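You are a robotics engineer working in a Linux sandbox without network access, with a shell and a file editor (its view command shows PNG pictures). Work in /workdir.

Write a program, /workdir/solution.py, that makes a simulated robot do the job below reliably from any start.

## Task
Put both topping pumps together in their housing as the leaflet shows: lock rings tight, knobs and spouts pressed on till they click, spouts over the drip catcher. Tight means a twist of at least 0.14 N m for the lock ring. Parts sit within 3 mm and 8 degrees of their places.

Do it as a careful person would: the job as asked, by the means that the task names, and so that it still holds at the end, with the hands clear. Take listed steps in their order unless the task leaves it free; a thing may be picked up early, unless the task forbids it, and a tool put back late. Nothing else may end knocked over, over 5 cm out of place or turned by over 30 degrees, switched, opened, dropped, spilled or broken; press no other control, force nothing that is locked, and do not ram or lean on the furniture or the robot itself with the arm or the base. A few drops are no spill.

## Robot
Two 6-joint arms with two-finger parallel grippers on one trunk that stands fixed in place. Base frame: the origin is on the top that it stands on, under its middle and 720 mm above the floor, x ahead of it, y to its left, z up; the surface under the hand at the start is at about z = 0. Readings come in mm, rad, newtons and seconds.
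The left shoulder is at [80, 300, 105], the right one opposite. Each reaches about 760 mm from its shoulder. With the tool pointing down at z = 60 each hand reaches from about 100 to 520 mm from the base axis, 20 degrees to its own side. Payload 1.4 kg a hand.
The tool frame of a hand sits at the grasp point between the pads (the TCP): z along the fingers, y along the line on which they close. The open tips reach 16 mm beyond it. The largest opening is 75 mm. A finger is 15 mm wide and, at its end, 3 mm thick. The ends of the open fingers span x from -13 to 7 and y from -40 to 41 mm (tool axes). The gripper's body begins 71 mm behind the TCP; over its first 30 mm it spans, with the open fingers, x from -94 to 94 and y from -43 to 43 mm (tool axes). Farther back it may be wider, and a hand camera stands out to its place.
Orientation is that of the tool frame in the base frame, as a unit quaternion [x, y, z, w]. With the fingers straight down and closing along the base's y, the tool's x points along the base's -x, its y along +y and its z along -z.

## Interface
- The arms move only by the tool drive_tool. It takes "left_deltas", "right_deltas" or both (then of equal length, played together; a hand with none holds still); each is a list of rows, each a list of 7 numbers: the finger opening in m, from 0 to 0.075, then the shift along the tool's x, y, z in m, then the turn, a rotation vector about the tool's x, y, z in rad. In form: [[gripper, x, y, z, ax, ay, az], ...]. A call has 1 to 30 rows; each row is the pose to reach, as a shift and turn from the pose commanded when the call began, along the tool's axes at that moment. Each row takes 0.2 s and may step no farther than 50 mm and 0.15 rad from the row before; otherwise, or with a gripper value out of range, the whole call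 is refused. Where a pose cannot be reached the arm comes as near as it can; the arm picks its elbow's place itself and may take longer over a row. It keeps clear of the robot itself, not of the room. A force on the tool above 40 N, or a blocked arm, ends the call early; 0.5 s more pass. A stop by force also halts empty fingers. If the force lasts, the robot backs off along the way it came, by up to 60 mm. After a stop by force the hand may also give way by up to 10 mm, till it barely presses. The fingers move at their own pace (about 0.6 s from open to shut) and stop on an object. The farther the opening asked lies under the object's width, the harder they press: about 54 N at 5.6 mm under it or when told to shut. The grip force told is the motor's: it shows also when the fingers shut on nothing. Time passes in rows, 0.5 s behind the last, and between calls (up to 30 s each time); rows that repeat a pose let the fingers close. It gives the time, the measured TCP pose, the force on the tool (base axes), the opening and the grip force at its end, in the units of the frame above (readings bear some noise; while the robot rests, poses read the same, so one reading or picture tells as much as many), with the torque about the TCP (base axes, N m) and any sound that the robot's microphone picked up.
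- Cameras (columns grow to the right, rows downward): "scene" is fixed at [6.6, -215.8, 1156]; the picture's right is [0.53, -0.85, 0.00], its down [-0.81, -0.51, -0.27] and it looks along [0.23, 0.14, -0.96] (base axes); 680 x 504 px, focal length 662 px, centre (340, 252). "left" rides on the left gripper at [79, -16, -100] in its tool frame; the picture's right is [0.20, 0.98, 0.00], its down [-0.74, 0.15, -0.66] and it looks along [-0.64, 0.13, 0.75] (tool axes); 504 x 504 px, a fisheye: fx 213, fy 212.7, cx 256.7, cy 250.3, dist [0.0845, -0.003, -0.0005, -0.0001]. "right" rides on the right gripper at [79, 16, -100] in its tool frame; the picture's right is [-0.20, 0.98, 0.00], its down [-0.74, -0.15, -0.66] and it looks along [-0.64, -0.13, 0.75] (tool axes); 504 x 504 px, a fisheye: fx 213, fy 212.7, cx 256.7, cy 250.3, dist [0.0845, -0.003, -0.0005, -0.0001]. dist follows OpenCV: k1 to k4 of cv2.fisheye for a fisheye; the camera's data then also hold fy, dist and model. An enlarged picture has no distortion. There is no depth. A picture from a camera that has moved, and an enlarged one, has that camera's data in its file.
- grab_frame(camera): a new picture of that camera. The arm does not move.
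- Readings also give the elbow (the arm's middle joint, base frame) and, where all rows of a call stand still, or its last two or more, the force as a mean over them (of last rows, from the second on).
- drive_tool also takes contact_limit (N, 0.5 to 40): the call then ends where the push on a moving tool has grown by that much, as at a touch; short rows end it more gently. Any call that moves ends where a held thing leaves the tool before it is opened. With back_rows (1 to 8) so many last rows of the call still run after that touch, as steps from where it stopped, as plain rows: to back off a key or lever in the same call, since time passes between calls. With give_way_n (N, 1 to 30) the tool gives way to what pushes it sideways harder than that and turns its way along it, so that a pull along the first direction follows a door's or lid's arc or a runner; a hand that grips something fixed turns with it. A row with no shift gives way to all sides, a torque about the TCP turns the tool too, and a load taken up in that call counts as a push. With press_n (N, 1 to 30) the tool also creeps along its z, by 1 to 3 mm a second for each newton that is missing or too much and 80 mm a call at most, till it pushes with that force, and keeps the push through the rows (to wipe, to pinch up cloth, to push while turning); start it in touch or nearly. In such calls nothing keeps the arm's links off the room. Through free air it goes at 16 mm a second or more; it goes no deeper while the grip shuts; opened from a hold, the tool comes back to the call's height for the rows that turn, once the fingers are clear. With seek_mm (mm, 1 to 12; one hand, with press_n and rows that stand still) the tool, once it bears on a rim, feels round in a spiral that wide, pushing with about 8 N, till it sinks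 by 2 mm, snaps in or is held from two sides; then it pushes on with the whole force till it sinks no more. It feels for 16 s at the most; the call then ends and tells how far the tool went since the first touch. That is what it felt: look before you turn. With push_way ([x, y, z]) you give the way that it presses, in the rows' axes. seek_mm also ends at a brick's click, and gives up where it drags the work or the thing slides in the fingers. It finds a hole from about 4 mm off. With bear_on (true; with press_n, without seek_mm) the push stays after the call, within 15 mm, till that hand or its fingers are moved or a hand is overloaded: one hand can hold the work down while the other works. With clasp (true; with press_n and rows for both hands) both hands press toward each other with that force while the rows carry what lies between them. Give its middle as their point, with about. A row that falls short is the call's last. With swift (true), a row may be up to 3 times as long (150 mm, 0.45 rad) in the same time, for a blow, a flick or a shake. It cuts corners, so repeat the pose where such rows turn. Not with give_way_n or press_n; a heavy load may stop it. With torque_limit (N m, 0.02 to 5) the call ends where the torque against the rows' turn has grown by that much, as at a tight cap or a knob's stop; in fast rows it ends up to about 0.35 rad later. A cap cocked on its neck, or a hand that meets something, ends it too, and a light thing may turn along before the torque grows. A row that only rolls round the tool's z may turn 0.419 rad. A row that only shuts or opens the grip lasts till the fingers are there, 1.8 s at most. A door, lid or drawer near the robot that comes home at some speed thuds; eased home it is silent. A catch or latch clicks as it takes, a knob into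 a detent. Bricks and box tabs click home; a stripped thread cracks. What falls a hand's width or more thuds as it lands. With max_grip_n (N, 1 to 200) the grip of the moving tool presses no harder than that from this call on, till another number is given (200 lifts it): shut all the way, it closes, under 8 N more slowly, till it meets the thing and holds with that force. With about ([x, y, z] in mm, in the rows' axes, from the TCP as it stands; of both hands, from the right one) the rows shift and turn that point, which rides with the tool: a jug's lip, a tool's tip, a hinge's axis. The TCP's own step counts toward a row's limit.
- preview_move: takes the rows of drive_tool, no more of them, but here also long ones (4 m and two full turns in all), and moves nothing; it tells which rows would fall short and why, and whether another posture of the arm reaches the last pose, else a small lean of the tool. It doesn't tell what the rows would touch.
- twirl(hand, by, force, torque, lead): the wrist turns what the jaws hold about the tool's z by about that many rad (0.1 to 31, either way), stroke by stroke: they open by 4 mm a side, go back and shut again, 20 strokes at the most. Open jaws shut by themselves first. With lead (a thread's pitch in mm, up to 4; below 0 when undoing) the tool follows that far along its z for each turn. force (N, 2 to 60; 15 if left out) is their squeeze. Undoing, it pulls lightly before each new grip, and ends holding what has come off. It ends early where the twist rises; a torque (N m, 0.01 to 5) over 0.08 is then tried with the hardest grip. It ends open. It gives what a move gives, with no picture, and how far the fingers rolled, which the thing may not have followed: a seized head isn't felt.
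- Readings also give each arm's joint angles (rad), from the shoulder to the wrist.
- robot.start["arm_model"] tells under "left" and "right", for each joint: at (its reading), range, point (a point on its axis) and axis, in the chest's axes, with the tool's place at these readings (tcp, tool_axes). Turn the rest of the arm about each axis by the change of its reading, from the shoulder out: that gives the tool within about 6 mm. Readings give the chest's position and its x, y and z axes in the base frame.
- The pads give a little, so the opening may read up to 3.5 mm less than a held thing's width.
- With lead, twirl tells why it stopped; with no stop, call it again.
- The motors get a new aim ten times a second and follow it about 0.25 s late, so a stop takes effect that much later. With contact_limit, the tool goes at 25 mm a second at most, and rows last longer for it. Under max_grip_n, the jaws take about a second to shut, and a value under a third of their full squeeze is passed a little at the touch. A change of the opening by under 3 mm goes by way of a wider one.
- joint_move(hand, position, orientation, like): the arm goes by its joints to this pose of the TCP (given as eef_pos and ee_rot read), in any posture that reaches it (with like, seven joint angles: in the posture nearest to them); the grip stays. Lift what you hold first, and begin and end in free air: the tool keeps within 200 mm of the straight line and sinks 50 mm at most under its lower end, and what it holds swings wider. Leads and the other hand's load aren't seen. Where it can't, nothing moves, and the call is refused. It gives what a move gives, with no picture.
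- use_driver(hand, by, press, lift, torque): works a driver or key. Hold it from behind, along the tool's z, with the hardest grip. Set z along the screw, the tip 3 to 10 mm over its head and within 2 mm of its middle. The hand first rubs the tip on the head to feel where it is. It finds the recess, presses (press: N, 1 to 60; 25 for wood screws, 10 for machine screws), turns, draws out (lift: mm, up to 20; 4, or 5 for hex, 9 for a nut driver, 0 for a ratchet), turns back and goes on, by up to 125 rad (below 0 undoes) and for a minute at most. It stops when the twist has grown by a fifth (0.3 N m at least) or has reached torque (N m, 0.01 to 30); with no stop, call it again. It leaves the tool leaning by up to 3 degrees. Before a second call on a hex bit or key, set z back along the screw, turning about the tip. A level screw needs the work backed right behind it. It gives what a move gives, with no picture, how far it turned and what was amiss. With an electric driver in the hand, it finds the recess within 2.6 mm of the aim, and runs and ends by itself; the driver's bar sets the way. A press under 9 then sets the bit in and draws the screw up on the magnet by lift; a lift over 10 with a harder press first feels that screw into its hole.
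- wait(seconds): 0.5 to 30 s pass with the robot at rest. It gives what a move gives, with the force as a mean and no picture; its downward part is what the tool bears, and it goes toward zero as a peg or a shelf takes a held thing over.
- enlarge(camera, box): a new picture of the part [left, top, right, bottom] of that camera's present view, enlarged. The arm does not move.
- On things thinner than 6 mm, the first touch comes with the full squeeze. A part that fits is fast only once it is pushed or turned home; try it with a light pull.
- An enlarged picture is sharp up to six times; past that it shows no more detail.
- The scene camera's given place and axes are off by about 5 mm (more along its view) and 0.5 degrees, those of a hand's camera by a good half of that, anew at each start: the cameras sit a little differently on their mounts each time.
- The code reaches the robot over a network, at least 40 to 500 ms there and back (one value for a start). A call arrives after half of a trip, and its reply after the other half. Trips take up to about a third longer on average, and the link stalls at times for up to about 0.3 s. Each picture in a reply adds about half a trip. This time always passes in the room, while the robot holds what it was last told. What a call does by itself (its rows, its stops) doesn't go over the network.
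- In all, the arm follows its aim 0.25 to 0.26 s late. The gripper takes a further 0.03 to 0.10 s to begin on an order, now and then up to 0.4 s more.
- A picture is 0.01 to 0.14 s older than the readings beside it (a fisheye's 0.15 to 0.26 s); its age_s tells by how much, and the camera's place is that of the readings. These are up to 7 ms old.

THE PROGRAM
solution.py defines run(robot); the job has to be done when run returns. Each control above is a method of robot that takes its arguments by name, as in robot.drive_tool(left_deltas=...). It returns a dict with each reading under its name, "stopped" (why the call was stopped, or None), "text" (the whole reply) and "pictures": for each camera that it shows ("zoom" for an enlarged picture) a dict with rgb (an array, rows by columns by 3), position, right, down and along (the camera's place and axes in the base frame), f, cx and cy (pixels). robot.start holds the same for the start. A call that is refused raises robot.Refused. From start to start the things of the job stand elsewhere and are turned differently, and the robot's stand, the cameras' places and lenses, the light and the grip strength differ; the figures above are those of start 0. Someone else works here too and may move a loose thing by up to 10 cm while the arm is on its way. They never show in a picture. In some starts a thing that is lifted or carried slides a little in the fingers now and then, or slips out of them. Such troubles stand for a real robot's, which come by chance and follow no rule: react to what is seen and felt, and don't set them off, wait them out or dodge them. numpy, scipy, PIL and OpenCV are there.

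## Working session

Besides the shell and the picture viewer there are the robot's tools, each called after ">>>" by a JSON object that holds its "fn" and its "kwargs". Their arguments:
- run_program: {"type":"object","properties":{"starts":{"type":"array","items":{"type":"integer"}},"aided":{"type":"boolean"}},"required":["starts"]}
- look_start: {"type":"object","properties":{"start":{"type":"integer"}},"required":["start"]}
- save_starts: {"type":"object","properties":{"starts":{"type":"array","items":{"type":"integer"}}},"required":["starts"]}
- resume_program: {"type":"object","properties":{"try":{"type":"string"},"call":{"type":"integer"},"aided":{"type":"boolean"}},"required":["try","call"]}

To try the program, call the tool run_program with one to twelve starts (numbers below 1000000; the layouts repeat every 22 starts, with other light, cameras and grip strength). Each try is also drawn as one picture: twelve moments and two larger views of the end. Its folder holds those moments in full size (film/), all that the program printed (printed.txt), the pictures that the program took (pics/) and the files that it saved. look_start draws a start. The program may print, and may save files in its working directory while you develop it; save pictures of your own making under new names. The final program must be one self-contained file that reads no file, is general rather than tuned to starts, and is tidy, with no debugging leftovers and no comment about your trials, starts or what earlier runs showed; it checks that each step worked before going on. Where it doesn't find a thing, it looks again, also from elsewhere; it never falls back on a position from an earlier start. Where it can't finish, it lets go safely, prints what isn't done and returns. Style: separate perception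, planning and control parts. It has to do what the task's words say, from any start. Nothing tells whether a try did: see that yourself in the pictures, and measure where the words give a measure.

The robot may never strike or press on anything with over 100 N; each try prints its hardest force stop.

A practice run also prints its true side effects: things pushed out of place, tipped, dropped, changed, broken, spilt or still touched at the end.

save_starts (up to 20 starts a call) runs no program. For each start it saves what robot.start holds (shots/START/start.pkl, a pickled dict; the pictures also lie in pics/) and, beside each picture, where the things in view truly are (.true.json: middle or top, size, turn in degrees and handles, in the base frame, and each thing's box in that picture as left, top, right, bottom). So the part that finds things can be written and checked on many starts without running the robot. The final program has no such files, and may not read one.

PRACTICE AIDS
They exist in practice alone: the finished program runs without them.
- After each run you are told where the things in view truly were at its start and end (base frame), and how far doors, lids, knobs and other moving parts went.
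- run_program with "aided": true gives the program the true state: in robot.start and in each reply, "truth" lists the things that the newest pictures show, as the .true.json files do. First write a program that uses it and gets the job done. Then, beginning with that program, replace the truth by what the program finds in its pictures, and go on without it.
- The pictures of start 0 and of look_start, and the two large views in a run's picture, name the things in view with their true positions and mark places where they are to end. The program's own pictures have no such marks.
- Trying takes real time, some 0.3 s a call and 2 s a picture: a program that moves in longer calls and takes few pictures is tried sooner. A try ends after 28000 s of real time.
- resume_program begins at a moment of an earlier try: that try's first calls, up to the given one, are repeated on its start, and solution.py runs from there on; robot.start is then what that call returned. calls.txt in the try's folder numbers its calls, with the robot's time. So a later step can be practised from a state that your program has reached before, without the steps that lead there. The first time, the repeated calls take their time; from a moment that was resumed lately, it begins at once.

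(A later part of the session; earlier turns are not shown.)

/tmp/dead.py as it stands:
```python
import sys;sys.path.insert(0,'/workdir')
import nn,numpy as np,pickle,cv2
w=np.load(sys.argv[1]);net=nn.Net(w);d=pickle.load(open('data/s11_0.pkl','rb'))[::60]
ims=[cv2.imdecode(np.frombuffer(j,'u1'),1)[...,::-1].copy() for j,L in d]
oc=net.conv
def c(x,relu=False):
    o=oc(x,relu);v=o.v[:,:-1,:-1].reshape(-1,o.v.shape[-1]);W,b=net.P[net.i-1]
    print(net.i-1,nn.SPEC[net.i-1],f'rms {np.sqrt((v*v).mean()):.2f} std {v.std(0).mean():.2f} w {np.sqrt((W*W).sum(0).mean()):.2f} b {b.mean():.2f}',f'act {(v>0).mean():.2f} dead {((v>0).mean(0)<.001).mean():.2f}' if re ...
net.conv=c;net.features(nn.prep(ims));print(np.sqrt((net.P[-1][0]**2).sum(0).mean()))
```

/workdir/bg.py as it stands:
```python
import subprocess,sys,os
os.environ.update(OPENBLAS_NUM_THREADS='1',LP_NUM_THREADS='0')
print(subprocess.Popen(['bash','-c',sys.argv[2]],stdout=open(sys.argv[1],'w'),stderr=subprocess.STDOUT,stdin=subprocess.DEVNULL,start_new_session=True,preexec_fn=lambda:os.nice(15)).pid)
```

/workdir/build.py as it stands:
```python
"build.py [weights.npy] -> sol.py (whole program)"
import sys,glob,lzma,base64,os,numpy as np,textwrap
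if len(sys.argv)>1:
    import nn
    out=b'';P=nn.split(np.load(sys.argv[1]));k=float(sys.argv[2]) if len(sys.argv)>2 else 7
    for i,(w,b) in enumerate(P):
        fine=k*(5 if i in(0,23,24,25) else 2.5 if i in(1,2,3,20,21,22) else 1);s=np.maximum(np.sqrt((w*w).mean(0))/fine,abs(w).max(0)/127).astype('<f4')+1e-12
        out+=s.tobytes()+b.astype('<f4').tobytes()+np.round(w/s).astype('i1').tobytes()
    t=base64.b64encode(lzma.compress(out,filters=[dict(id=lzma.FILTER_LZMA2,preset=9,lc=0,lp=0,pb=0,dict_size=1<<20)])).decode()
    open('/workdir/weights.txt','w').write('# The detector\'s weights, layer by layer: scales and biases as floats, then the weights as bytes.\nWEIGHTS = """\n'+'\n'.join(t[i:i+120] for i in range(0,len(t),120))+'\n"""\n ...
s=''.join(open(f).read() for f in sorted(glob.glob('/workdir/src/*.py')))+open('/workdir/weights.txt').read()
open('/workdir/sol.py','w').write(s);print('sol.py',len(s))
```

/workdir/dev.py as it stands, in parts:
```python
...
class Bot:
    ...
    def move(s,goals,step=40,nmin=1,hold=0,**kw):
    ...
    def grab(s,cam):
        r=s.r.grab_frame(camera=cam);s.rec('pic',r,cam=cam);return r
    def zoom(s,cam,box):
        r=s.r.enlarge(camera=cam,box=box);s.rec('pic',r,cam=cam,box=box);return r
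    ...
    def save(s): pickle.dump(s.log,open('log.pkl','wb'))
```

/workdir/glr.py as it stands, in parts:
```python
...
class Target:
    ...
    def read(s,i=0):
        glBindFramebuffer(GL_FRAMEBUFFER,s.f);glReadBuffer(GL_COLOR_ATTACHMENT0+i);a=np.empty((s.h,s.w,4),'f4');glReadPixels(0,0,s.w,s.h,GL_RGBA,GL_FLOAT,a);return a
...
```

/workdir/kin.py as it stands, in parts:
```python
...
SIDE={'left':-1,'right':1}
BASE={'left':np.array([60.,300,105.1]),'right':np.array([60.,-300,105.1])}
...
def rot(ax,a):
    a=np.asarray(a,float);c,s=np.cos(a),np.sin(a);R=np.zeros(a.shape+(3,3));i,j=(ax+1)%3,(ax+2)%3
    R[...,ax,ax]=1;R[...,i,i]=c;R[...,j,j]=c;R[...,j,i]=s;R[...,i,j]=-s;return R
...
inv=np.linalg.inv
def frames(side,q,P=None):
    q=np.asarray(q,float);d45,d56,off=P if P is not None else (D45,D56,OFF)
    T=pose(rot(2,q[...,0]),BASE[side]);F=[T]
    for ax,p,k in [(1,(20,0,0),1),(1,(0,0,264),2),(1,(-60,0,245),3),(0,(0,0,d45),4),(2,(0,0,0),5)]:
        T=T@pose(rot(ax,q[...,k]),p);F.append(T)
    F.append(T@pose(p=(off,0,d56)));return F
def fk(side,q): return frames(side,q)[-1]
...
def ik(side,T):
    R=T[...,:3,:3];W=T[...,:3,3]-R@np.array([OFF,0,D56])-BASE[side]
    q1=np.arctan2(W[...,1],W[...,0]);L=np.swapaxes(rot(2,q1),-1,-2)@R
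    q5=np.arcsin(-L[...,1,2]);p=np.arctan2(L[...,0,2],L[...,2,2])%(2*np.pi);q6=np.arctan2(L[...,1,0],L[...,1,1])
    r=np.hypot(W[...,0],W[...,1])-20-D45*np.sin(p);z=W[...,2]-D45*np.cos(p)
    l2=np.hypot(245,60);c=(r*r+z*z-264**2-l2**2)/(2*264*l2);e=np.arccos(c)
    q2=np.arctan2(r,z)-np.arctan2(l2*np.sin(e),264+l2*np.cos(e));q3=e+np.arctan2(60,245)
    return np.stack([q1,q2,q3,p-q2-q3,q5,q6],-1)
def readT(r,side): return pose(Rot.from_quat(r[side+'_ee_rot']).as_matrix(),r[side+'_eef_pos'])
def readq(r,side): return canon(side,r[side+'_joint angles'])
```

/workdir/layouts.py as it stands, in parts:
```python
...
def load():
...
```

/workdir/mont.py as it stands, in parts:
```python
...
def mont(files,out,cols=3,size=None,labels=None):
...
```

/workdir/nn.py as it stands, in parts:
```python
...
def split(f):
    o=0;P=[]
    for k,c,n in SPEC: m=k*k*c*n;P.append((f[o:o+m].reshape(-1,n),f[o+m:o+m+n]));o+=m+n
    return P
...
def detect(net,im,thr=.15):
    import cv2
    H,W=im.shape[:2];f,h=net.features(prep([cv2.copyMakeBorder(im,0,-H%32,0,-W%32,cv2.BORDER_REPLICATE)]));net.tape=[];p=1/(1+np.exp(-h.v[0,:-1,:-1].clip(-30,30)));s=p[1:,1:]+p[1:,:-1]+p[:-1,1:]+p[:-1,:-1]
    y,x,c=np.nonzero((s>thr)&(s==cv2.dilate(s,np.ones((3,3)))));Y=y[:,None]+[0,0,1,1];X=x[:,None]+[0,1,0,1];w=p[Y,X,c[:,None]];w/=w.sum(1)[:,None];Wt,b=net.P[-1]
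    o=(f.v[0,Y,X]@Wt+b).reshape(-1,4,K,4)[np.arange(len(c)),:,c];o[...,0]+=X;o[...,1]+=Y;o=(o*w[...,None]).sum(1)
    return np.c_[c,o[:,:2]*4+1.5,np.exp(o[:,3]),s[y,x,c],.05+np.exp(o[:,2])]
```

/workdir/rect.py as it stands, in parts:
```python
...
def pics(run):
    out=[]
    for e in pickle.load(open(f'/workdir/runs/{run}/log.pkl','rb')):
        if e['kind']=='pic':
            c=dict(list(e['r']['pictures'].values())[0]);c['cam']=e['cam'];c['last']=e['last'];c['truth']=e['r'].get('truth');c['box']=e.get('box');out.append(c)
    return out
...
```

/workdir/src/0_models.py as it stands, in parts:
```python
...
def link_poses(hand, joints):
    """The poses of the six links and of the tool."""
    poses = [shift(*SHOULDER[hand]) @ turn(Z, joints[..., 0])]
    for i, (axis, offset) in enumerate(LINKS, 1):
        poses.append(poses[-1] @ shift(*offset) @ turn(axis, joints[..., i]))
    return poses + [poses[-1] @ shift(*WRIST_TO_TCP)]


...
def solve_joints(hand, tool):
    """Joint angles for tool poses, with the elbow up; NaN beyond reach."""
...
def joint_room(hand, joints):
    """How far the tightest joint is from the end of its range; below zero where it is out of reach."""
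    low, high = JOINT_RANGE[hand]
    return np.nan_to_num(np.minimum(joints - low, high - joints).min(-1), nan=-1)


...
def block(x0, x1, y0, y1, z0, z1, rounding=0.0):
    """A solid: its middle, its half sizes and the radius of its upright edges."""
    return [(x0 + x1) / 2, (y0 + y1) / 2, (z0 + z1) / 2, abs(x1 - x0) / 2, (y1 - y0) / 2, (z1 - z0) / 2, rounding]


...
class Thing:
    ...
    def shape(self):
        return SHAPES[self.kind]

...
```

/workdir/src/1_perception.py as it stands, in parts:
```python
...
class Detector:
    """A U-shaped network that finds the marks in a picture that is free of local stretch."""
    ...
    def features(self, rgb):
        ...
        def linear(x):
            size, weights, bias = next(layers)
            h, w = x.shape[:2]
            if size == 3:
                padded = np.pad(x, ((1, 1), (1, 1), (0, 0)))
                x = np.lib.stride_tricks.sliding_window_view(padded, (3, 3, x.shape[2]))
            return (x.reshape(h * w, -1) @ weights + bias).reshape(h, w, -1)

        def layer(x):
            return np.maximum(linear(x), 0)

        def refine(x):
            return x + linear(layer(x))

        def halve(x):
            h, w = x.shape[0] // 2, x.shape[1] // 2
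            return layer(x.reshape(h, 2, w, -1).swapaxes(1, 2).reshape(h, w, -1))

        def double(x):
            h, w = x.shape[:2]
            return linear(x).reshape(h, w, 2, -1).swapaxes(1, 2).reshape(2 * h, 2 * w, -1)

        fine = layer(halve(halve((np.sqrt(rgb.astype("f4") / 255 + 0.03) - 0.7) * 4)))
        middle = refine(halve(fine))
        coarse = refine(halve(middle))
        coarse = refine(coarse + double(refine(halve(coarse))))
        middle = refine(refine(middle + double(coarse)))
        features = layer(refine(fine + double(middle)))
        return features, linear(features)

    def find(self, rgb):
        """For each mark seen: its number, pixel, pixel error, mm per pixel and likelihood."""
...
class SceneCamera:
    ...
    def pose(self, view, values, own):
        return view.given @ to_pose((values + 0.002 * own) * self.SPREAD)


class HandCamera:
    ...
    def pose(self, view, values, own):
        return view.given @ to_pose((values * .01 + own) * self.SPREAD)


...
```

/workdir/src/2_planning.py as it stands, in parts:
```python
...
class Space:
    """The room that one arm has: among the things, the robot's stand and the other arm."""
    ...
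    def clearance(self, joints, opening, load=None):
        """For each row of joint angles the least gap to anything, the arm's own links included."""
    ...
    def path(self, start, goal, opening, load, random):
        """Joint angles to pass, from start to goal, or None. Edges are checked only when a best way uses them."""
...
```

```bash
cd /workdir; python3 build.py; cp sol.py sol_a.py; cat > solution.py <<'E'
import sys,os; os.environ['OPENBLAS_NUM_THREADS']='1'; sys.path.insert(0,'/workdir')
from dev import *
import sol_a as S
class M:
    def __init__(s,h): s.h=h
    def links(s,q): return S.link_poses(s.h,q)
    def solve(s,T): return S.solve_joints(s.h,T)
class W: things=[];cameras={h:M(h) for h in SIDE}
def space(h):
    sp=S.Space(W,h,None);sg=-SIDE[h]
    sp.bodies+=[(np.eye(4),np.array([b])) for b in [S.block(130,900,-1000,1000,0,135),S.block(455,900,-520,520,0,280),S.block(-300,900,*sorted([sg*-100,sg*5]),0,1000)]];return sp
def run(robot):
    b=Bot(robot);rng=np.random.default_rng()
    try:
        def Q(a,q): 
            s=SIDE[a];return np.array([s*q[0],q[1],q[2],q[3],s*q[4],s*q[5]])
        b.move({a:np.r_[b.q[a][0],0.1,1.1,1.45,0,b.q[a][5]] for a in SIDE})
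        b.move({a:Q(a,[-1.5,0,1.0,1.45,0,0]) for a in SIDE},hold=1)
        b.grab('scene')
        for u in (0,220,440):
            for v in (0,162,324): b.zoom('scene',[u,v,u+240,v+180])
        sp={a:space(a) for a in SIDE}
        for k in range(44):
            G={}
            for a in SIDE:
                if k%4==3 : C=b.q[a]+rng.choice([-1,1],(300,6))*rng.uniform(.03,.08,(300,6))
                else: C=rng.uniform([-1.6,-.9,.5,-.2,-1.,-2],[1.6,.9,2.4,1.5,1.,2],(6000,6))
                T=fk(a,C);ok=(S.joint_room(a,C)>.03)&(T[:,2,3]>165)&(abs(S.solve_joints(a,T)-C).max(1)<1e-3)&(np.hypot(*(frames(a,C)[4][:,:2,3]-BASE[a][:2]).T)>110)
                c=(T@[79,0,-100,1])[:,:3];d=T[:,:3,:3]@[-.25,0,.97];P=c-d*(c[:,2]/d[:,2])[:,None]
                if k%4!=3: ok&=(d[:,2]<-.5)&(c[:,2]<400)&(abs(P[:,0]-330)<190)&(abs(P[:,1])<480)
                for q in C[ok]:
                    L=np.linspace(b.q[a],q,30)
                    if sp[a].clearance(L,75.).min()>12 and fk(a,L)[:,2,3].min()>160 and np.hypot(*(frames(a,L)[4][:,:2,3]-BASE[a][:2]).T).min()>100: G[a]=q;break
                else: G[a]=b.q[a]
                b.w[a]=float(rng.choice([75,50,30,10]))
            r=b.move(G,hold=1)
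            if r['stopped']: print(k,r['stopped']);break
            for a in SIDE: b.grab(a)
    finally: b.save()
E
cat ta.log tb.log
```

```text
sol.py 444013
87s it 473 heat 5.855 err 1.821 scale 0.372 aux 3.925 gn 197.2 w 78
175s it 927 heat 4.502 err 1.686 scale 0.307 aux 3.184 gn 221.1 w 84
87s it 472 heat 5.790 err 1.827 scale 0.371 aux 3.854 gn 221.0 w 78
175s it 917 heat 4.421 err 1.683 scale 0.303 aux 3.073 gn 222.0 w 82
```

>>> {"fn": "run_program", "kwargs": {"starts": [1,7,10,14], "aided": true}}

```text
start 1: the program ran to its end; ended at 151 s after 144 calls; force stops 0; side effects: none; picture: runs/008_start1/film.png
truly, at the start (base frame, mm): pump housing middle [303.0, -125.0, 41.0], turned -90.0 degrees; drip catcher middle [468.0, -621.0, 10.0], turned -173.0 degrees; pump jar middle [470.0, 224.0, 58.0], turned -178.0 degrees; pump body middle [462.0, 37.0, 65.0], turned -178.0 degrees; return spring middle [88.0, -77.0, 35.0], turned 133.0 degrees; plunger middle [242.0, 108.0, 50.0], turned -53.0 degrees; pump jar middle [441.0, -455.0, 58.0], turned 70.0 degrees; pump body middle [410.0, -321.0, 65.0], turned -90.0 degrees; valve ball middle [132.0, -314.0, 8.0], turned 138.0 degrees; return spring middle [355.0, -540.0, 35.0], turned 62.0 degrees; plunger middle [70.0, -414.0, 42.0], turned -163.0 degrees; lock ring middle [140.0, 92.0, 9.0], turned 141.0 degrees; pump knob middle [317.0, 206.0, 22.0], turned 86.0 degrees; spout middle [302.0, 314.0, 8.0], turned 49.0 degrees; lock ring middle [179.0, -555.0, 9.0], turned -129.0 degrees; pump knob middle [42.0, -168.0, 13.0], turned -136.0 degrees
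truly, at the end (base frame, mm): pump housing middle [303.0, -125.0, 41.0], turned -90.0 degrees; drip catcher middle [468.0, -621.0, 10.0], turned -173.0 degrees; pump jar middle [470.0, 224.0, 58.0], turned -178.0 degrees; pump body middle [462.0, 37.0, 65.0], turned -178.0 degrees; valve ball middle [540.0, 205.0, 8.0], turned -10.0 degrees; return spring middle [88.0, -77.0, 35.0], turned 133.0 degrees; plunger middle [242.0, 108.0, 50.0], turned -53.0 degrees; pump jar middle [441.0, -455.0, 58.0], turned 70.0 degrees; pump body middle [410.0, -321.0, 65.0], turned -90.0 degrees; valve ball middle [132.0, -314.0, 8.0], turned 138.0 degrees; return spring middle [355.0, -540.0, 35.0], turned 62.0 degrees; plunger middle [70.0, -414.0, 42.0], turned -163.0 degrees; lock ring middle [140.0, 92.0, 9.0], turned 141.0 degrees; pump knob middle [317.0, 206.0, 22.0], turned 86.0 degrees; spout middle [302.0, 314.0, 8.0], turned 49.0 degrees; lock ring middle [179.0, -555.0, 9.0], turned -129.0 degrees

start 7: the program ran to its end; ended at 237 s after 149 calls; force stops 0; side effects: none; picture: runs/008_start7/film.png
truly, at the start (base frame, mm): pump housing middle [287.0, 184.0, 41.0], turned 93.0 degrees; drip catcher middle [516.0, -274.0, 10.0], turned -153.0 degrees; pump jar middle [334.0, 592.0, 50.0], turned -113.0 degrees; pump body middle [270.0, 355.0, 65.0], turned -85.0 degrees; valve ball middle [524.0, 529.0, 8.0], turned -168.0 degrees; return spring middle [375.0, 491.0, 43.0], turned -67.0 degrees; plunger middle [99.0, 191.0, 42.0], turned -13.0 degrees; pump jar middle [518.0, -116.0, 55.0], turned -117.0 degrees; pump body middle [387.0, -27.0, 65.0], turned 13.0 degrees; valve ball middle [434.0, 243.0, 8.0], turned 175.0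 degrees; return spring middle [247.0, 39.0, 43.0], turned 69.0 degrees; plunger middle [189.0, -229.0, 42.0], turned 85.0 degrees; lock ring middle [116.0, 470.0, 9.0], turned 123.0 degrees; pump knob middle [230.0, 580.0, 13.0], turned -100.0 degrees; spout middle [195.0, 603.0, 8.0], turned 132.0 degrees; lock ring middle [349.0, -150.0, 17.0], turned -34.0 degrees
truly, at the end (base frame, mm): pump housing middle [287.0, 184.0, 41.0], turned 93.0 degrees; drip catcher middle [516.0, -274.0, 10.0], turned -153.0 degrees; pump jar middle [334.0, 592.0, 50.0], turned -113.0 degrees; pump body middle [270.0, 355.0, 65.0], turned -85.0 degrees; valve ball middle [524.0, 529.0, 8.0], turned -168.0 degrees; return spring middle [375.0, 491.0, 43.0], turned -67.0 degrees; plunger middle [99.0, 191.0, 42.0], turned -13.0 degrees; pump jar middle [518.0, -116.0, 55.0], turned -117.0 degrees; pump body middle [387.0, -27.0, 65.0], turned 13.0 degrees; valve ball middle [434.0, 243.0, 8.0], turned 175.0 degrees; return spring middle [247.0, 39.0, 43.0], turned 69.0 degrees; plunger middle [189.0, -229.0, 42.0], turned 85.0 degrees; lock ring middle [116.0, 470.0, 9.0], turned 123.0 degrees; pump knob middle [230.0, 580.0, 13.0], turned -100.0 degrees; spout middle [195.0, 603.0, 8.0], turned 132.0 degrees; lock ring middle [349.0, -150.0, 17.0], turned -34.0 degrees

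start 10: the program ran to its end; ended at 198 s after 146 calls; force stops 0; side effects: none; picture: runs/008_start10/film.png
truly, at the start (base frame, mm): pump housing middle [322.0, 75.0, 41.0], turned -90.0 degrees; drip catcher middle [324.0, -409.0, 10.0], turned -29.0 degrees; pump jar middle [450.0, 396.0, 58.0], turned -144.0 degrees; pump body middle [421.0, 264.0, 65.0], turned -91.0 degrees; valve ball middle [307.0, 473.0, 8.0], turned 95.0 degrees; return spring middle [305.0, 267.0, 43.0], turned -110.0 degrees; plunger middle [224.0, 466.0, 42.0], turned -30.0 degrees; pump jar middle [522.0, -277.0, 55.0], turned 49.0 degrees; pump body middle [334.0, -129.0, 65.0], turned -155.0 degrees; valve ball middle [189.0, -80.0, 8.0], turned 101.0 degrees; return spring middle [87.0, -55.0, 35.0], turned -27.0 degrees; plunger middle [479.0, -59.0, 42.0], turned -4.0 degrees; lock ring middle [152.0, 426.0, 9.0], turned 153.0 degrees; pump knob middle [158.0, 284.0, 13.0], turned -153.0 degrees; spout middle [280.0, 379.0, 16.0], turned -33.0 degrees; lock ring middle [145.0, 98.0, 9.0], turned 60.0 degrees
truly, at the end (base frame, mm): pump housing middle [322.0, 75.0, 41.0], turned -90.0 degrees; drip catcher middle [324.0, -409.0, 10.0], turned -29.0 degrees; pump jar middle [450.0, 396.0, 58.0], turned -144.0 degrees; pump body middle [421.0, 264.0, 65.0], turned -91.0 degrees; valve ball middle [307.0, 473.0, 8.0], turned 95.0 degrees; return spring middle [305.0, 267.0, 43.0], turned -110.0 degrees; plunger middle [224.0, 466.0, 42.0], turned -30.0 degrees; pump jar middle [522.0, -277.0, 55.0], turned 49.0 degrees; pump body middle [334.0, -129.0, 65.0], turned -155.0 degrees; valve ball middle [189.0, -80.0, 8.0], turned 101.0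 degrees; return spring middle [87.0, -55.0, 35.0], turned -27.0 degrees; plunger middle [479.0, -59.0, 42.0], turned -4.0 degrees; lock ring middle [152.0, 426.0, 9.0], turned 153.0 degrees; pump knob middle [158.0, 284.0, 13.0], turned -153.0 degrees; spout middle [280.0, 379.0, 16.0], turned -33.0 degrees; lock ring middle [145.0, 98.0, 9.0], turned 60.0 degrees

start 14: the program ran to its end; ended at 176 s after 146 calls; force stops 0; side effects: none; picture: runs/008_start14/film.png
truly, at the start (base frame, mm): pump housing middle [298.0, 70.0, 41.0], turned 171.0 degrees; drip catcher middle [172.0, -400.0, 10.0], turned -179.0 degrees; pump jar middle [233.0, 494.0, 50.0], turned 64.0 degrees; pump body middle [413.0, 272.0, 65.0], turned -90.0 degrees; valve ball middle [149.0, 210.0, 8.0], turned 42.0 degrees; return spring middle [447.0, 46.0, 35.0], turned -122.0 degrees; plunger middle [295.0, 304.0, 50.0], turned 5.0 degrees; pump jar middle [531.0, -242.0, 50.0], turned 151.0 degrees; pump body middle [413.0, -122.0, 65.0], turned -90.0 degrees; valve ball middle [450.0, 148.0, 8.0], turned 81.0 degrees; return spring middle [145.0, 71.0, 35.0], turned 24.0 degrees; plunger middle [455.0, -3.0, 42.0], turned -147.0 degrees; lock ring middle [489.0, 376.0, 14.0], turned 69.0 degrees; pump knob middle [126.0, 424.0, 13.0], turned -135.0 degrees; spout middle [246.0, 336.0, 16.0], turned 165.0 degrees; lock ring middle [296.0, -102.0, 17.0], turned 90.0 degrees
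truly, at the end (base frame, mm): pump housing middle [298.0, 70.0, 41.0], turned 171.0 degrees; drip catcher middle [172.0, -400.0, 10.0], turned -179.0 degrees; pump jar middle [233.0, 494.0, 50.0], turned 64.0 degrees; pump body middle [413.0, 272.0, 65.0], turned -90.0 degrees; valve ball middle [149.0, 210.0, 8.0], turned 42.0 degrees; return spring middle [447.0, 46.0, 35.0], turned -122.0 degrees; plunger middle [295.0, 304.0, 50.0], turned 5.0 degrees; pump jar middle [531.0, -242.0, 50.0], turned 151.0 degrees; pump body middle [413.0, -122.0, 65.0], turned -90.0 degrees; valve ball middle [450.0, 148.0, 8.0], turned 81.0 degrees; return spring middle [145.0, 71.0, 35.0], turned 24.0 degrees; plunger middle [455.0, -3.0, 42.0], turned -147.0 degrees; lock ring middle [489.0, 376.0, 14.0], turned 69.0 degrees; pump knob middle [126.0, 424.0, 13.0], turned -135.0 degrees; spout middle [246.0, 336.0, 16.0], turned 165.0 degrees; lock ring middle [296.0, -102.0, 17.0], turned 90.0 degrees
```

```bash
cd /workdir; cat ta.log tb.log; sed -i 's/def c(x,relu=False):/def c(x,relu=False,i=None):/; s/o=oc(x,relu);/o=oc(x,relu,i);/' /tmp/dead.py; OPENBLAS_NUM_THREADS=1 LN=1 python3 /tmp/dead.py /tmp/wb.npy
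```

```text
87s it 473 heat 5.855 err 1.821 scale 0.372 aux 3.925 gn 197.2 w 78
175s it 927 heat 4.502 err 1.686 scale 0.307 aux 3.184 gn 221.1 w 84
262s it 1338 heat 4.091 err 1.597 scale 0.279 aux 2.937 gn 207.1 w 86
350s it 1689 heat 3.860 err 1.523 scale 0.260 aux 2.828 gn 201.3 w 89
437s it 2036 heat 3.671 err 1.469 scale 0.247 aux 2.734 gn 197.3 w 90
525s it 2361 heat 3.495 err 1.411 scale 0.228 aux 2.668 gn 186.8 w 90
87s it 472 heat 5.790 err 1.827 scale 0.371 aux 3.854 gn 221.0 w 78
175s it 917 heat 4.421 err 1.683 scale 0.303 aux 3.073 gn 222.0 w 82
263s it 1328 heat 4.068 err 1.596 scale 0.276 aux 2.875 gn 197.0 w 86
350s it 1676 heat 3.799 err 1.528 scale 0.254 aux 2.734 gn 212.5 w 88
438s it 2013 heat 3.624 err 1.476 scale 0.240 aux 2.666 gn 204.6 w 90
525s it 2335 heat 3.432 err 1.415 scale 0.223 aux 2.590 gn 180.8 w 89
0 (3, 12, 16) rms 0.56 std 0.48 w 1.55 b 0.04 act 0.55 dead 0.00
1 (3, 64, 32) rms 0.77 std 0.54 w 1.62 b 0.39 act 0.67 dead 0.00
2 (3, 32, 48) rms 0.77 std 0.55 w 1.40 b 0.62 act 0.51 dead 0.00
3 (1, 192, 64) rms 1.01 std 0.78 w 1.17 b 0.04 
4 (3, 64, 32) rms 1.28 std 0.88 w 1.58 b 0.38 act 0.48 dead 0.00
5 (3, 32, 64) rms 1.12 std 0.95 w 1.06 b -0.12 
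6 (1, 256, 64) rms 1.91 std 1.37 w 0.82 b -0.14 
7 (3, 64, 48) rms 1.78 std 0.99 w 1.63 b -0.35 act 0.55 dead 0.00
8 (3, 48, 64) rms 1.52 std 1.04 w 1.08 b 0.01 
9 (1, 256, 48) rms 2.84 std 1.10 w 0.81 b -0.09 
10 (3, 48, 32) rms 1.25 std 0.63 w 1.73 b 0.38 act 0.61 dead 0.00
11 (3, 32, 48) rms 1.02 std 0.83 w 1.11 b 0.20 
12 (1, 48, 256) rms 1.52 std 0.68 w 0.58 b -0.12 
13 (3, 64, 48) rms 1.69 std 0.80 w 1.72 b 0.53 act 0.62 dead 0.00
14 (3, 48, 64) rms 1.55 std 1.03 w 1.17 b -0.36 
14 (3, 48, 64) rms 9.22 std 2.23 w 1.17 b -0.36 
15 (1, 64, 256) rms 2.10 std 1.19 w 0.55 b -0.10 
16 (3, 64, 32) rms 1.26 std 0.80 w 1.61 b -0.27 act 0.45 dead 0.00
17 (3, 32, 64) rms 1.35 std 1.03 w 1.12 b -0.04 
18 (3, 64, 32) rms 1.04 std 0.67 w 1.67 b -0.09 act 0.39 dead 0.00
19 (3, 32, 64) rms 1.07 std 0.84 w 1.15 b 0.02 
20 (1, 64, 192) rms 2.02 std 1.10 w 0.47 b -0.07 
21 (3, 48, 32) rms 4.04 std 1.55 w 1.39 b 1.82 act 0.50 dead 0.00
22 (3, 32, 48) rms 3.72 std 1.69 w 0.91 b 0.32 
23 (1, 48, 96) rms 7.53 std 1.71 w 0.86 b 0.22 act 0.55 dead 0.00
23 (1, 48, 96) rms 14.20 std 2.91 w 0.86 b 0.22 
0.203691
```

```bash
cd /workdir; kill -- -3086; kill -- -3088; cp /tmp/wb.npy w2_start.npy; export OPENBLAS_NUM_THREADS=1
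python3 bg.py train2.log 'WO=1.3 WS=.6 NB=4 python3 train.py w2.npy 3000 0.0018 2 w2_start.npy'
python3 - <<'E'
s=open('src/1_perception.py').read()
a=s.index("        def refine(x):");b=s.index("        return features, linear(features)")
s=s[:a]+'''        def refine(x):
            return x + linear(layer(x / np.sqrt((x * x).mean(2, keepdims=True) + 0.05)))

        def fold(x):
            h, w = x.shape[0] // 2, x.shape[1] // 2
            return x.reshape(h, 2, w, -1).swapaxes(1, 2).reshape(h, w, -1)

        def unfold(x):
            h, w = x.shape[:2]
            return x.reshape(h, w, 2, -1).swapaxes(1, 2).reshape(2 * h, 2 * w, -1)

        fine = layer(layer(fold(layer(fold((np.sqrt(rgb.astype("f4") / 255 + 0.03) - 0.7) * 4)))))
        middle = refine(linear(fold(fine)))
        coarse = refine(linear(fold(middle)))
        coarse = refine(coarse + unfold(linear(refine(linear(fold(coarse))))))
        middle = refine(refine(middle + unfold(linear(coarse))))
        fine = fine + unfold(linear(middle))
        features = layer(fine + linear(layer(fine)))
'''+s[b:]
open('src/1_perception.py','w').write(s)
s=open('build.py').read()
s=s.replace("P=nn.split(np.load(sys.argv[1]));","P=nn.split(np.load(sys.argv[1]));del P[24];")
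open('build.py','w').write(s)
E
python3 build.py w2_start.npy; python3 - <<'E'
import pickle,numpy as np,nn,sol,time
from rect import pics
P=pics('008_start1');p=P[30];D=sol.Detector();t=time.time();m=D.find(p['rgb']);print(time.time()-t);d=nn.detect(nn.Net(np.load('w2_start.npy')),p['rgb'],.2);print(len(m[0]),len(d),m[1][:3],d[:3,1:3])
from mont import mont
mont([p['rgb'] for p in P[12:72:10]],'/tmp/m.png',3)
E
cat synth.py | cut -c1-420 | tail -n 62
```

```text
3341
sol.py 445427
0.11385226249694824
8 9 [[191.56784   15.656769]
 [219.12431   75.807106]
 [ 82.78576   84.70401 ]] [[191.61010742  15.69791985]
 [219.14109802  75.78757477]
 [ 82.69880676  84.76403809]]
def view(O,hands,kp,H):
    w=np.array([WK[O[int(i)][0]] for i in kp[:,0]])*np.where((np.linalg.norm(kp[:,2:4]-H[:2,3],axis=1)<130)&(kp[:,4]>100),3,1);skip=-1
    if ch(.36):
        a,G,hi,skip=hands[rng.integers(2)];C=G@CAM[a]@jit(2,.01);o=C[:3,3];X=(kp[:,2:5]-o)@C[:3,:3];d=np.linalg.norm(X,axis=1);w=w*(X[:,2]>.55*d)*(X[:,1]<.35*d)/d**3*np.where(kp[:,0]==hi,3,1)+1e-15
        p=kp[rng.choice(len(kp),p=w/w.sum()),2:5];d=np.linalg.norm(p-o);f=U(200,270) if ch(.6) else max(210,d/LU(.33,1))
    else:
        p=kp[rng.choice(len(kp),p=w/w.sum()),2:5]
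        if ch(.55): d=LU(160,600);el=np.arcsin(U(.15,1));f=U(200,270) if ch(.6) else max(210,d/LU(.4,1.2))
        else: d=U(850,2000);el=np.arcsin(U(.5,1));f=d/LU(.4,2.2)
        az=U(0,7);o=p+d*np.array([np.cos(az)*np.cos(el),np.sin(az)*np.cos(el),np.sin(el)])
    C=aim(o,p);return aim(o,p+C[:3,:2]@U(-60,60,2)*d/f),f,skip
GY,GX=np.mgrid[:SZ,:SZ].astype('f4')-(SZ-1)/2
def render(O,kp,C,f,skip):
    fish=f<400;n=256 if fish or ch(.4) else 192;r=SZ/2/f;k=2*r/(1-r*r/2) if fish else 2*r;fp=n/k;A,B=TG[n];Ci=inv(C)
    A.use();glUseProgram(PG);glUniformMatrix4fv(loc(PG,'VP'),1,True,(glr.proj(fp,n/2,n/2,n,n)@Ci).astype('f4'))
    c=np.array([T[:3,:3]@m.c+T[:3,3] for _,m,T in O])@Ci[:3,:3].T+Ci[:3,3]
    for i in np.argsort(c[:,2]+1e4*(np.arange(len(O))==0)):
        _,m,T=O[i]
        if i==skip or (abs(c[i,:2]).max()-c[i,2]*k/2)/np.hypot(1,k/2)>m.rad: continue
        glUniformMatrix4fv(loc(PG,'M'),1,True,T.astype('f4'));glUniform1f(loc(PG,'id'),i+1);m.draw()
    B.use();glUseProgram(PQ)
    for i in range(3): glActiveTexture(GL_TEXTURE0+i);glBindTexture(GL_TEXTURE_2D,A.tex[i])
    glUniformMatrix4fv(loc(PQ,'C'),1,True,C.astype('f4'));glUniform2f(loc(PQ,'k'),k,U(0,7));glUniform4f(loc(PQ,'ao'),LU(18,110),U(.25,1.1),6.28,rng.choice([1,1,2]));glBindVertexArray(EV);glDrawArrays(GL_TRIANGLES,0,3)
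    im=B.read();ids=A.read(0)[...,3];g=A.read(1);D=np.ascontiguousarray(g[...,3]);L=[]
    X=kp[:,2:5]@Ci[:3,:3].T+Ci[:3,3];d=np.linalg.norm(X,axis=1);up=fp*X[:,:2]/X[:,2:]+(n-1)/2;uo=(2*f*X[:,:2]/(d+X[:,2])[:,None] if fish else f*X[:,:2]/X[:,2:])+(SZ-1)/2
    for j in np.nonzero((X[:,2]>25)&(abs(uo-(SZ-1)/2)<SZ/2+3).all(1))[0]:
        rho=kp[j,5];s=X[j,2]/fp;a,b=np.clip(up[j]-rho/s*1.2,0,n).astype(int),np.clip(up[j]+rho/s*1.2+2,0,n).astype(int);y,x=np.nonzero(ids[a[1]:b[1],a[0]:b[0]]==kp[j,0]+1);y+=a[1];x+=a[0];z=D[y,x]
        v=(((x-(n-1)/2)*z/fp-X[j,0])**2+((y-(n-1)/2)*z/fp-X[j,1])**2+(z-X[j,2])**2<rho*rho).sum()*s*s/(np.pi*rho*rho);sc=(d[j]+X[j,2])/2/f if fish else X[j,2]/f
        if v>.025 and sc<5: L.append((kp[j,1],*uo[j],sc,v>.09 and sc<2.8))
    if not any(l[4] for l in L) and ch(.9): return
    ao=cv2.bilateralFilter(np.ascontiguousarray(im[...,3]),5,.35,3) if ch(.5) else cv2.GaussianBlur(np.ascontiguousarray(im[...,3]),(0,0),U(.8,2))
    ao=ao*np.exp(cv2.resize(Nn(0,U(0,.22),(rng.integers(2,7),)*2).astype('f4'),(n,n),interpolation=cv2.INTER_CUBIC))
    if ch(.6):
        e=np.zeros((n,n),'f4');N=g[...,:3];e[1:,1:]=(np.einsum('ijk,ijk->ij',N[1:,1:],N[:-1,:-1])<.6)&(ids[1:,1:]==ids[:-1,:-1]);ao*=np.exp(e*(rng.random((n,n),'f4')<U(.2,.8))*np.float32(U(-.7,.7)))
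    im=cv2.cvtColor(im,cv2.COLOR_RGBA2RGB)*cv2.merge([ao]*3);fg=ids>0
    if fg.mean()<.05: return
    im*=np.float32(LU(.45,1.7)/(.35**.35*(im[::4,::4][fg[::4,::4]].mean()+.03)**.65)*.42)
    im=cv2.max(im,1e-5);im=im*(2.51*im+.03)/(im*(2.43*im+.59)+.14) if ch(.6) else im*1.25/(1+.3*im)
    im=cv2.convertScaleAbs(cv2.pow(im,1/U(1.25,2.1)),alpha=255)
    if not fg.all(): im=np.where(fg[...,None],im,backdrop(n))
    if fish: s=fp/f/(1-(GX*GX+GY*GY)/(4*f*f));im=cv2.remap(im,(GX*s+(n-1)/2).astype('f4'),(GY*s+(n-1)/2).astype('f4'),cv2.INTER_LINEAR,borderMode=cv2.BORDER_REPLICATE)
    elif n!=SZ: im=cv2.resize(im,(SZ,SZ),interpolation=cv2.INTER_AREA)
    return im,np.float32(L).reshape(-1,5)
def stream():
    while 1:
        O,hands,kp,boards,H=scene()
        for i in range(12):
            if i%4==0: look(boards,H)
            r=render(O,kp,*view(O,hands,kp,H))
            if r: yield r
def draw(im,L,s=2):
    im=cv2.resize(im,None,fx=s,fy=s,interpolation=cv2.INTER_CUBIC)
    for c,u,v,sc,ok in L: p=(int((u+.5)*s),int((v+.5)*s));cv2.circle(im,p,2,(255,0,255) if ok else(255,255,0),-1);cv2.putText(im,str(int(c)),p,0,.35,(0,255,0))
    return im
if __name__=='__main__':
    n=int(sys.argv[2]);S=stream();t=time.time()
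    if n<100:
        from mont import mont
        R=[next(S) for i in range(n*3)];print((time.time()-t)/n/3);mont([draw(*r,1.5) for r in R[::3]],'/tmp/m.png',6)
    else:
        for b in range(n//1000):
            R=[next(S) for i in range(1000)];pickle.dump([(cv2.imencode('.jpg',im[...,::-1],[cv2.IMWRITE_JPEG_QUALITY,95,cv2.IMWRITE_JPEG_SAMPLING_FACTOR,cv2.IMWRITE_JPEG_SAMPLING_FACTOR_444])[1].tobytes(),L) for im,L in R],open(f'/workdir/data/s{sys.argv[1]}_{b}.pkl','wb'));print(b,time.time()-t,flush=True)
```

View /tmp/m.png

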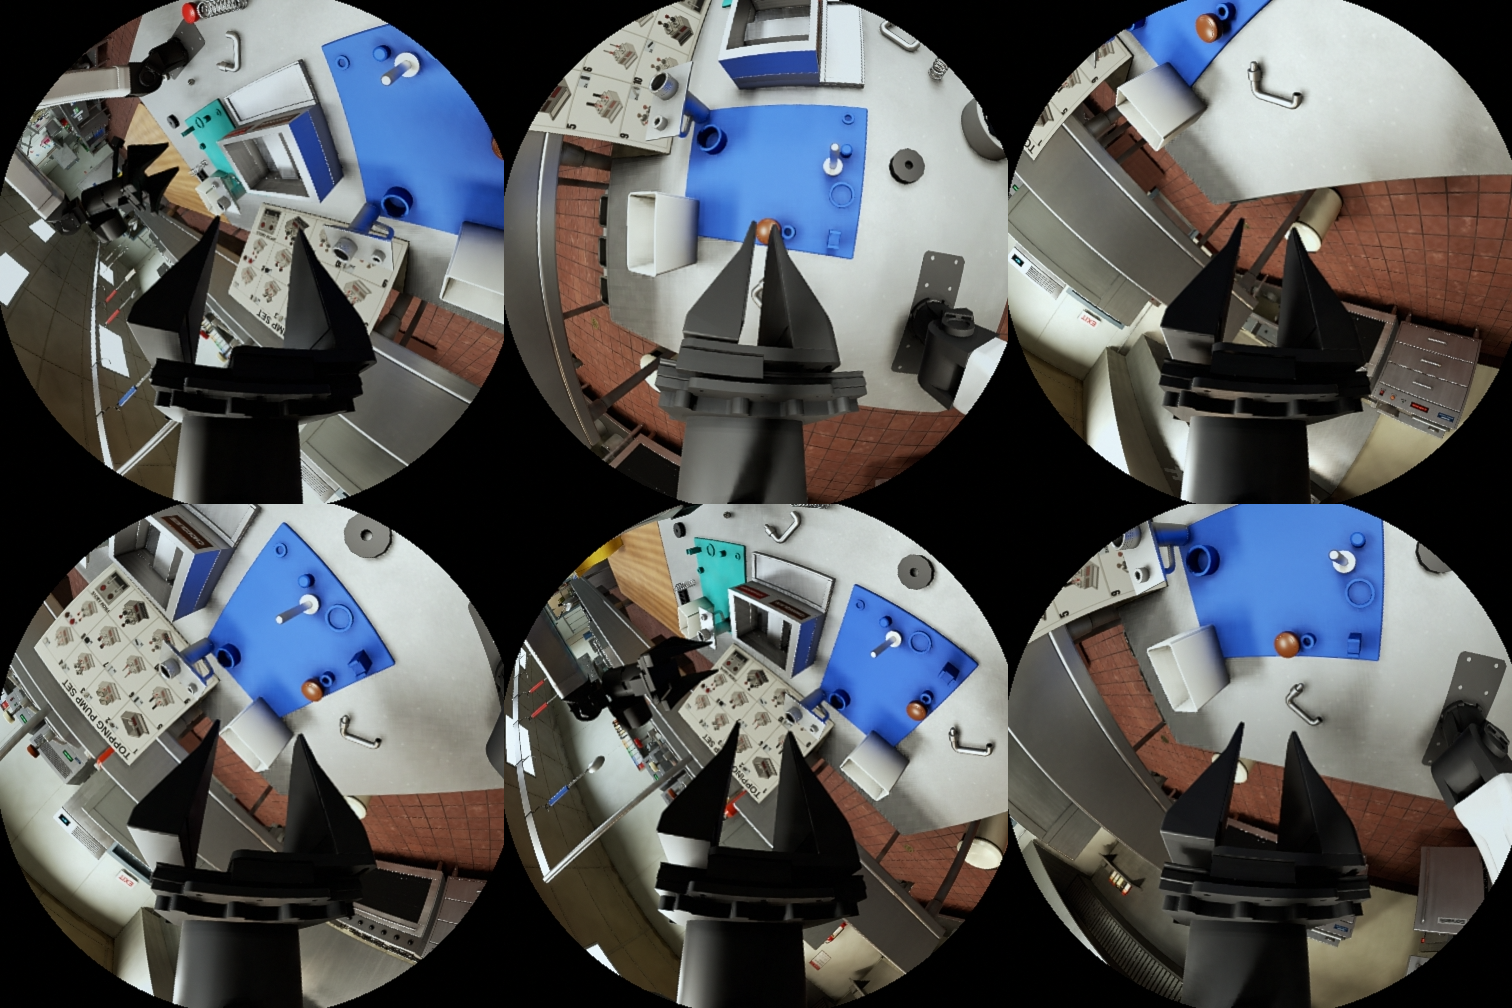

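```bash
cd /workdir; cp solution.py exp_cal.py; cat > solution.py <<'E'
import sys,os; os.environ['OPENBLAS_NUM_THREADS']='1'; sys.path.insert(0,'/workdir')
from dev import *
def run(robot):
    b=Bot(robot);a='right';f=open('out.txt','w');seen=set(l.split(':')[0] for l in robot.start['text'].split('\n'))
    def show(n,r):
        b.last=r;print(n,r['time_s'],r['right_eef_pos'],r['right_ft_force'],r['right_ft_torque'],r['right_width'],r['right_grasp_force'],r['stopped'],[l for l in r['text'].split('\n') if l.split(':')[0] not in seen and 'allow a turn' not in l],file=f,flush=True)
    def rows(n,Ts,w=10,**k):
        D=inv(readT(b.last,a))@np.array(Ts);show(n,robot.drive_tool(right_deltas=np.c_[np.full(len(D),w/1000),D[:,:3,3]/1000,Rot.from_matrix(D[:,:3,:3]).as_rotvec()].tolist(),**k))
    def dz(n,d,m=1,hold=0,**k): T=readT(b.last,a);rows(n,[pose(p=(0,0,z))@T for z in list(np.linspace(0,d,m+1)[1:])+[d]*hold],**k)
    def spin(n,an,m,**k): T=readT(b.last,a);rows(n,[pose(rot(2,z)@T[:3,:3],T[:3,3]) for z in np.linspace(0,an,m+1)[1:]],**k)
    b.move({a:np.r_[b.q[a][0],0.1,1.1,1.45,0,b.q[a][5]] for a in SIDE});b.w[a]=10
    P=lambda z,t=.3:pose(rot(2,-.5)@rot(1,np.pi-t),(430,-510,z))
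    b.move({a:ik(a,P(200))});show('at',b.move({a:ik(a,P(80))}))
    for c in(1.5,3,5,8):
        dz(f'free {c}',-30,6,contact_limit=c);rows('up',[P(80)])
    dz('touch',-80,16,contact_limit=6);dz('still',0,3)
    for i in range(4): dz('more',-2,1,2)
    dz('up',30,2);dz('touch slow',-30,15,contact_limit=6);dz('still',0,3)
    for p in(5,12,25): dz(f'press {p}',0,10,press_n=p)
    dz('up',30,2);dz('press from air',0,15,press_n=12);dz('up',30,2);dz('seek',0,10,press_n=10,seek_mm=4)
    dz('up',120,4);b.q[a]=readq(b.last,a)
    for t in(0,.26,.55):
        b.q[a]=readq(b.last,a);b.move({a:ik(a,pose(rot(2,.5)@rot(1,np.pi-t),(330,-510,135)))})
        for tl in(.05,.1,.2):
            T=readT(b.last,a);spin(f'tilt {t} tl {tl}',-1.8,18,torque_limit=tl);an=Rot.from_matrix(readT(b.last,a)[:3,:3]@T[:3,:3].T).as_rotvec()[2];print('   turned',an.round(2),file=f);spin('back',-an,14)
    dz('shut',0,1,w=0,max_grip_n=15);dz('open',0,1,w=30);dz('open',0,1,w=32);dz('shut',0,1,w=0,max_grip_n=50)
E
```

```text
(no output)
```

>>> {"fn": "run_program", "kwargs": {"starts": [0], "aided": true}}

```text
start 0: the program ran to its end; ended at 163 s after 53 calls; force stops 0; side effects: none; picture: runs/009_start0/film.png
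truly, at the start (base frame, mm): pump housing middle [303.0, -25.0, 41.0], turned -90.0 degrees; drip catcher middle [252.0, -493.0, 10.0], turned 175.0 degrees; pump jar middle [433.0, 378.0, 55.0], turned -41.0 degrees; pump body middle [371.0, 237.0, 65.0], turned 81.0 degrees; valve ball middle [266.0, 233.0, 16.0], turned 166.0 degrees; return spring middle [464.0, 7.0, 35.0], turned 168.0 degrees; plunger middle [280.0, 187.0, 50.0], turned -2.0 degrees; pump jar middle [418.0, -366.0, 58.0], turned 95.0 degrees; pump body middle [387.0, -208.0, 65.0], turned 36.0 degrees; valve ball middle [512.0, -180.0, 8.0], turned 3.0 degrees; return spring middle [92.0, 26.0, 35.0], turned 139.0 degrees; plunger middle [282.0, -207.0, 50.0], turned 14.0 degrees; lock ring middle [70.0, 130.0, 9.0], turned -173.0 degrees; pump knob middle [453.0, 70.0, 13.0], turned -1.0 degrees; spout middle [184.0, 233.0, 9.0], turned 167.0 degrees; lock ring middle [181.0, -359.0, 14.0], turned 76.0 degrees
truly, at the end (base frame, mm): pump housing middle [303.0, -25.0, 41.0], turned -90.0 degrees; drip catcher middle [252.0, -493.0, 10.0], turned 175.0 degrees; pump jar middle [433.0, 378.0, 55.0], turned -41.0 degrees; pump body middle [371.0, 237.0, 65.0], turned 81.0 degrees; valve ball middle [266.0, 233.0, 16.0], turned 166.0 degrees; return spring middle [464.0, 7.0, 35.0], turned 168.0 degrees; plunger middle [280.0, 187.0, 50.0], turned -2.0 degrees; pump jar middle [418.0, -366.0, 58.0], turned 95.0 degrees; pump body middle [387.0, -208.0, 65.0], turned 36.0 degrees; valve ball middle [512.0, -180.0, 8.0], turned 3.0 degrees; return spring middle [92.0, 26.0, 35.0], turned 139.0 degrees; plunger middle [282.0, -207.0, 50.0], turned 14.0 degrees; lock ring middle [70.0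, 130.0, 9.0], turned -173.0 degrees; pump knob middle [453.0, 70.0, 13.0], turned -1.0 degrees; spout middle [184.0, 233.0, 9.0], turned 167.0 degrees; lock ring middle [181.0, -359.0, 14.0], turned 76.0 degrees
```

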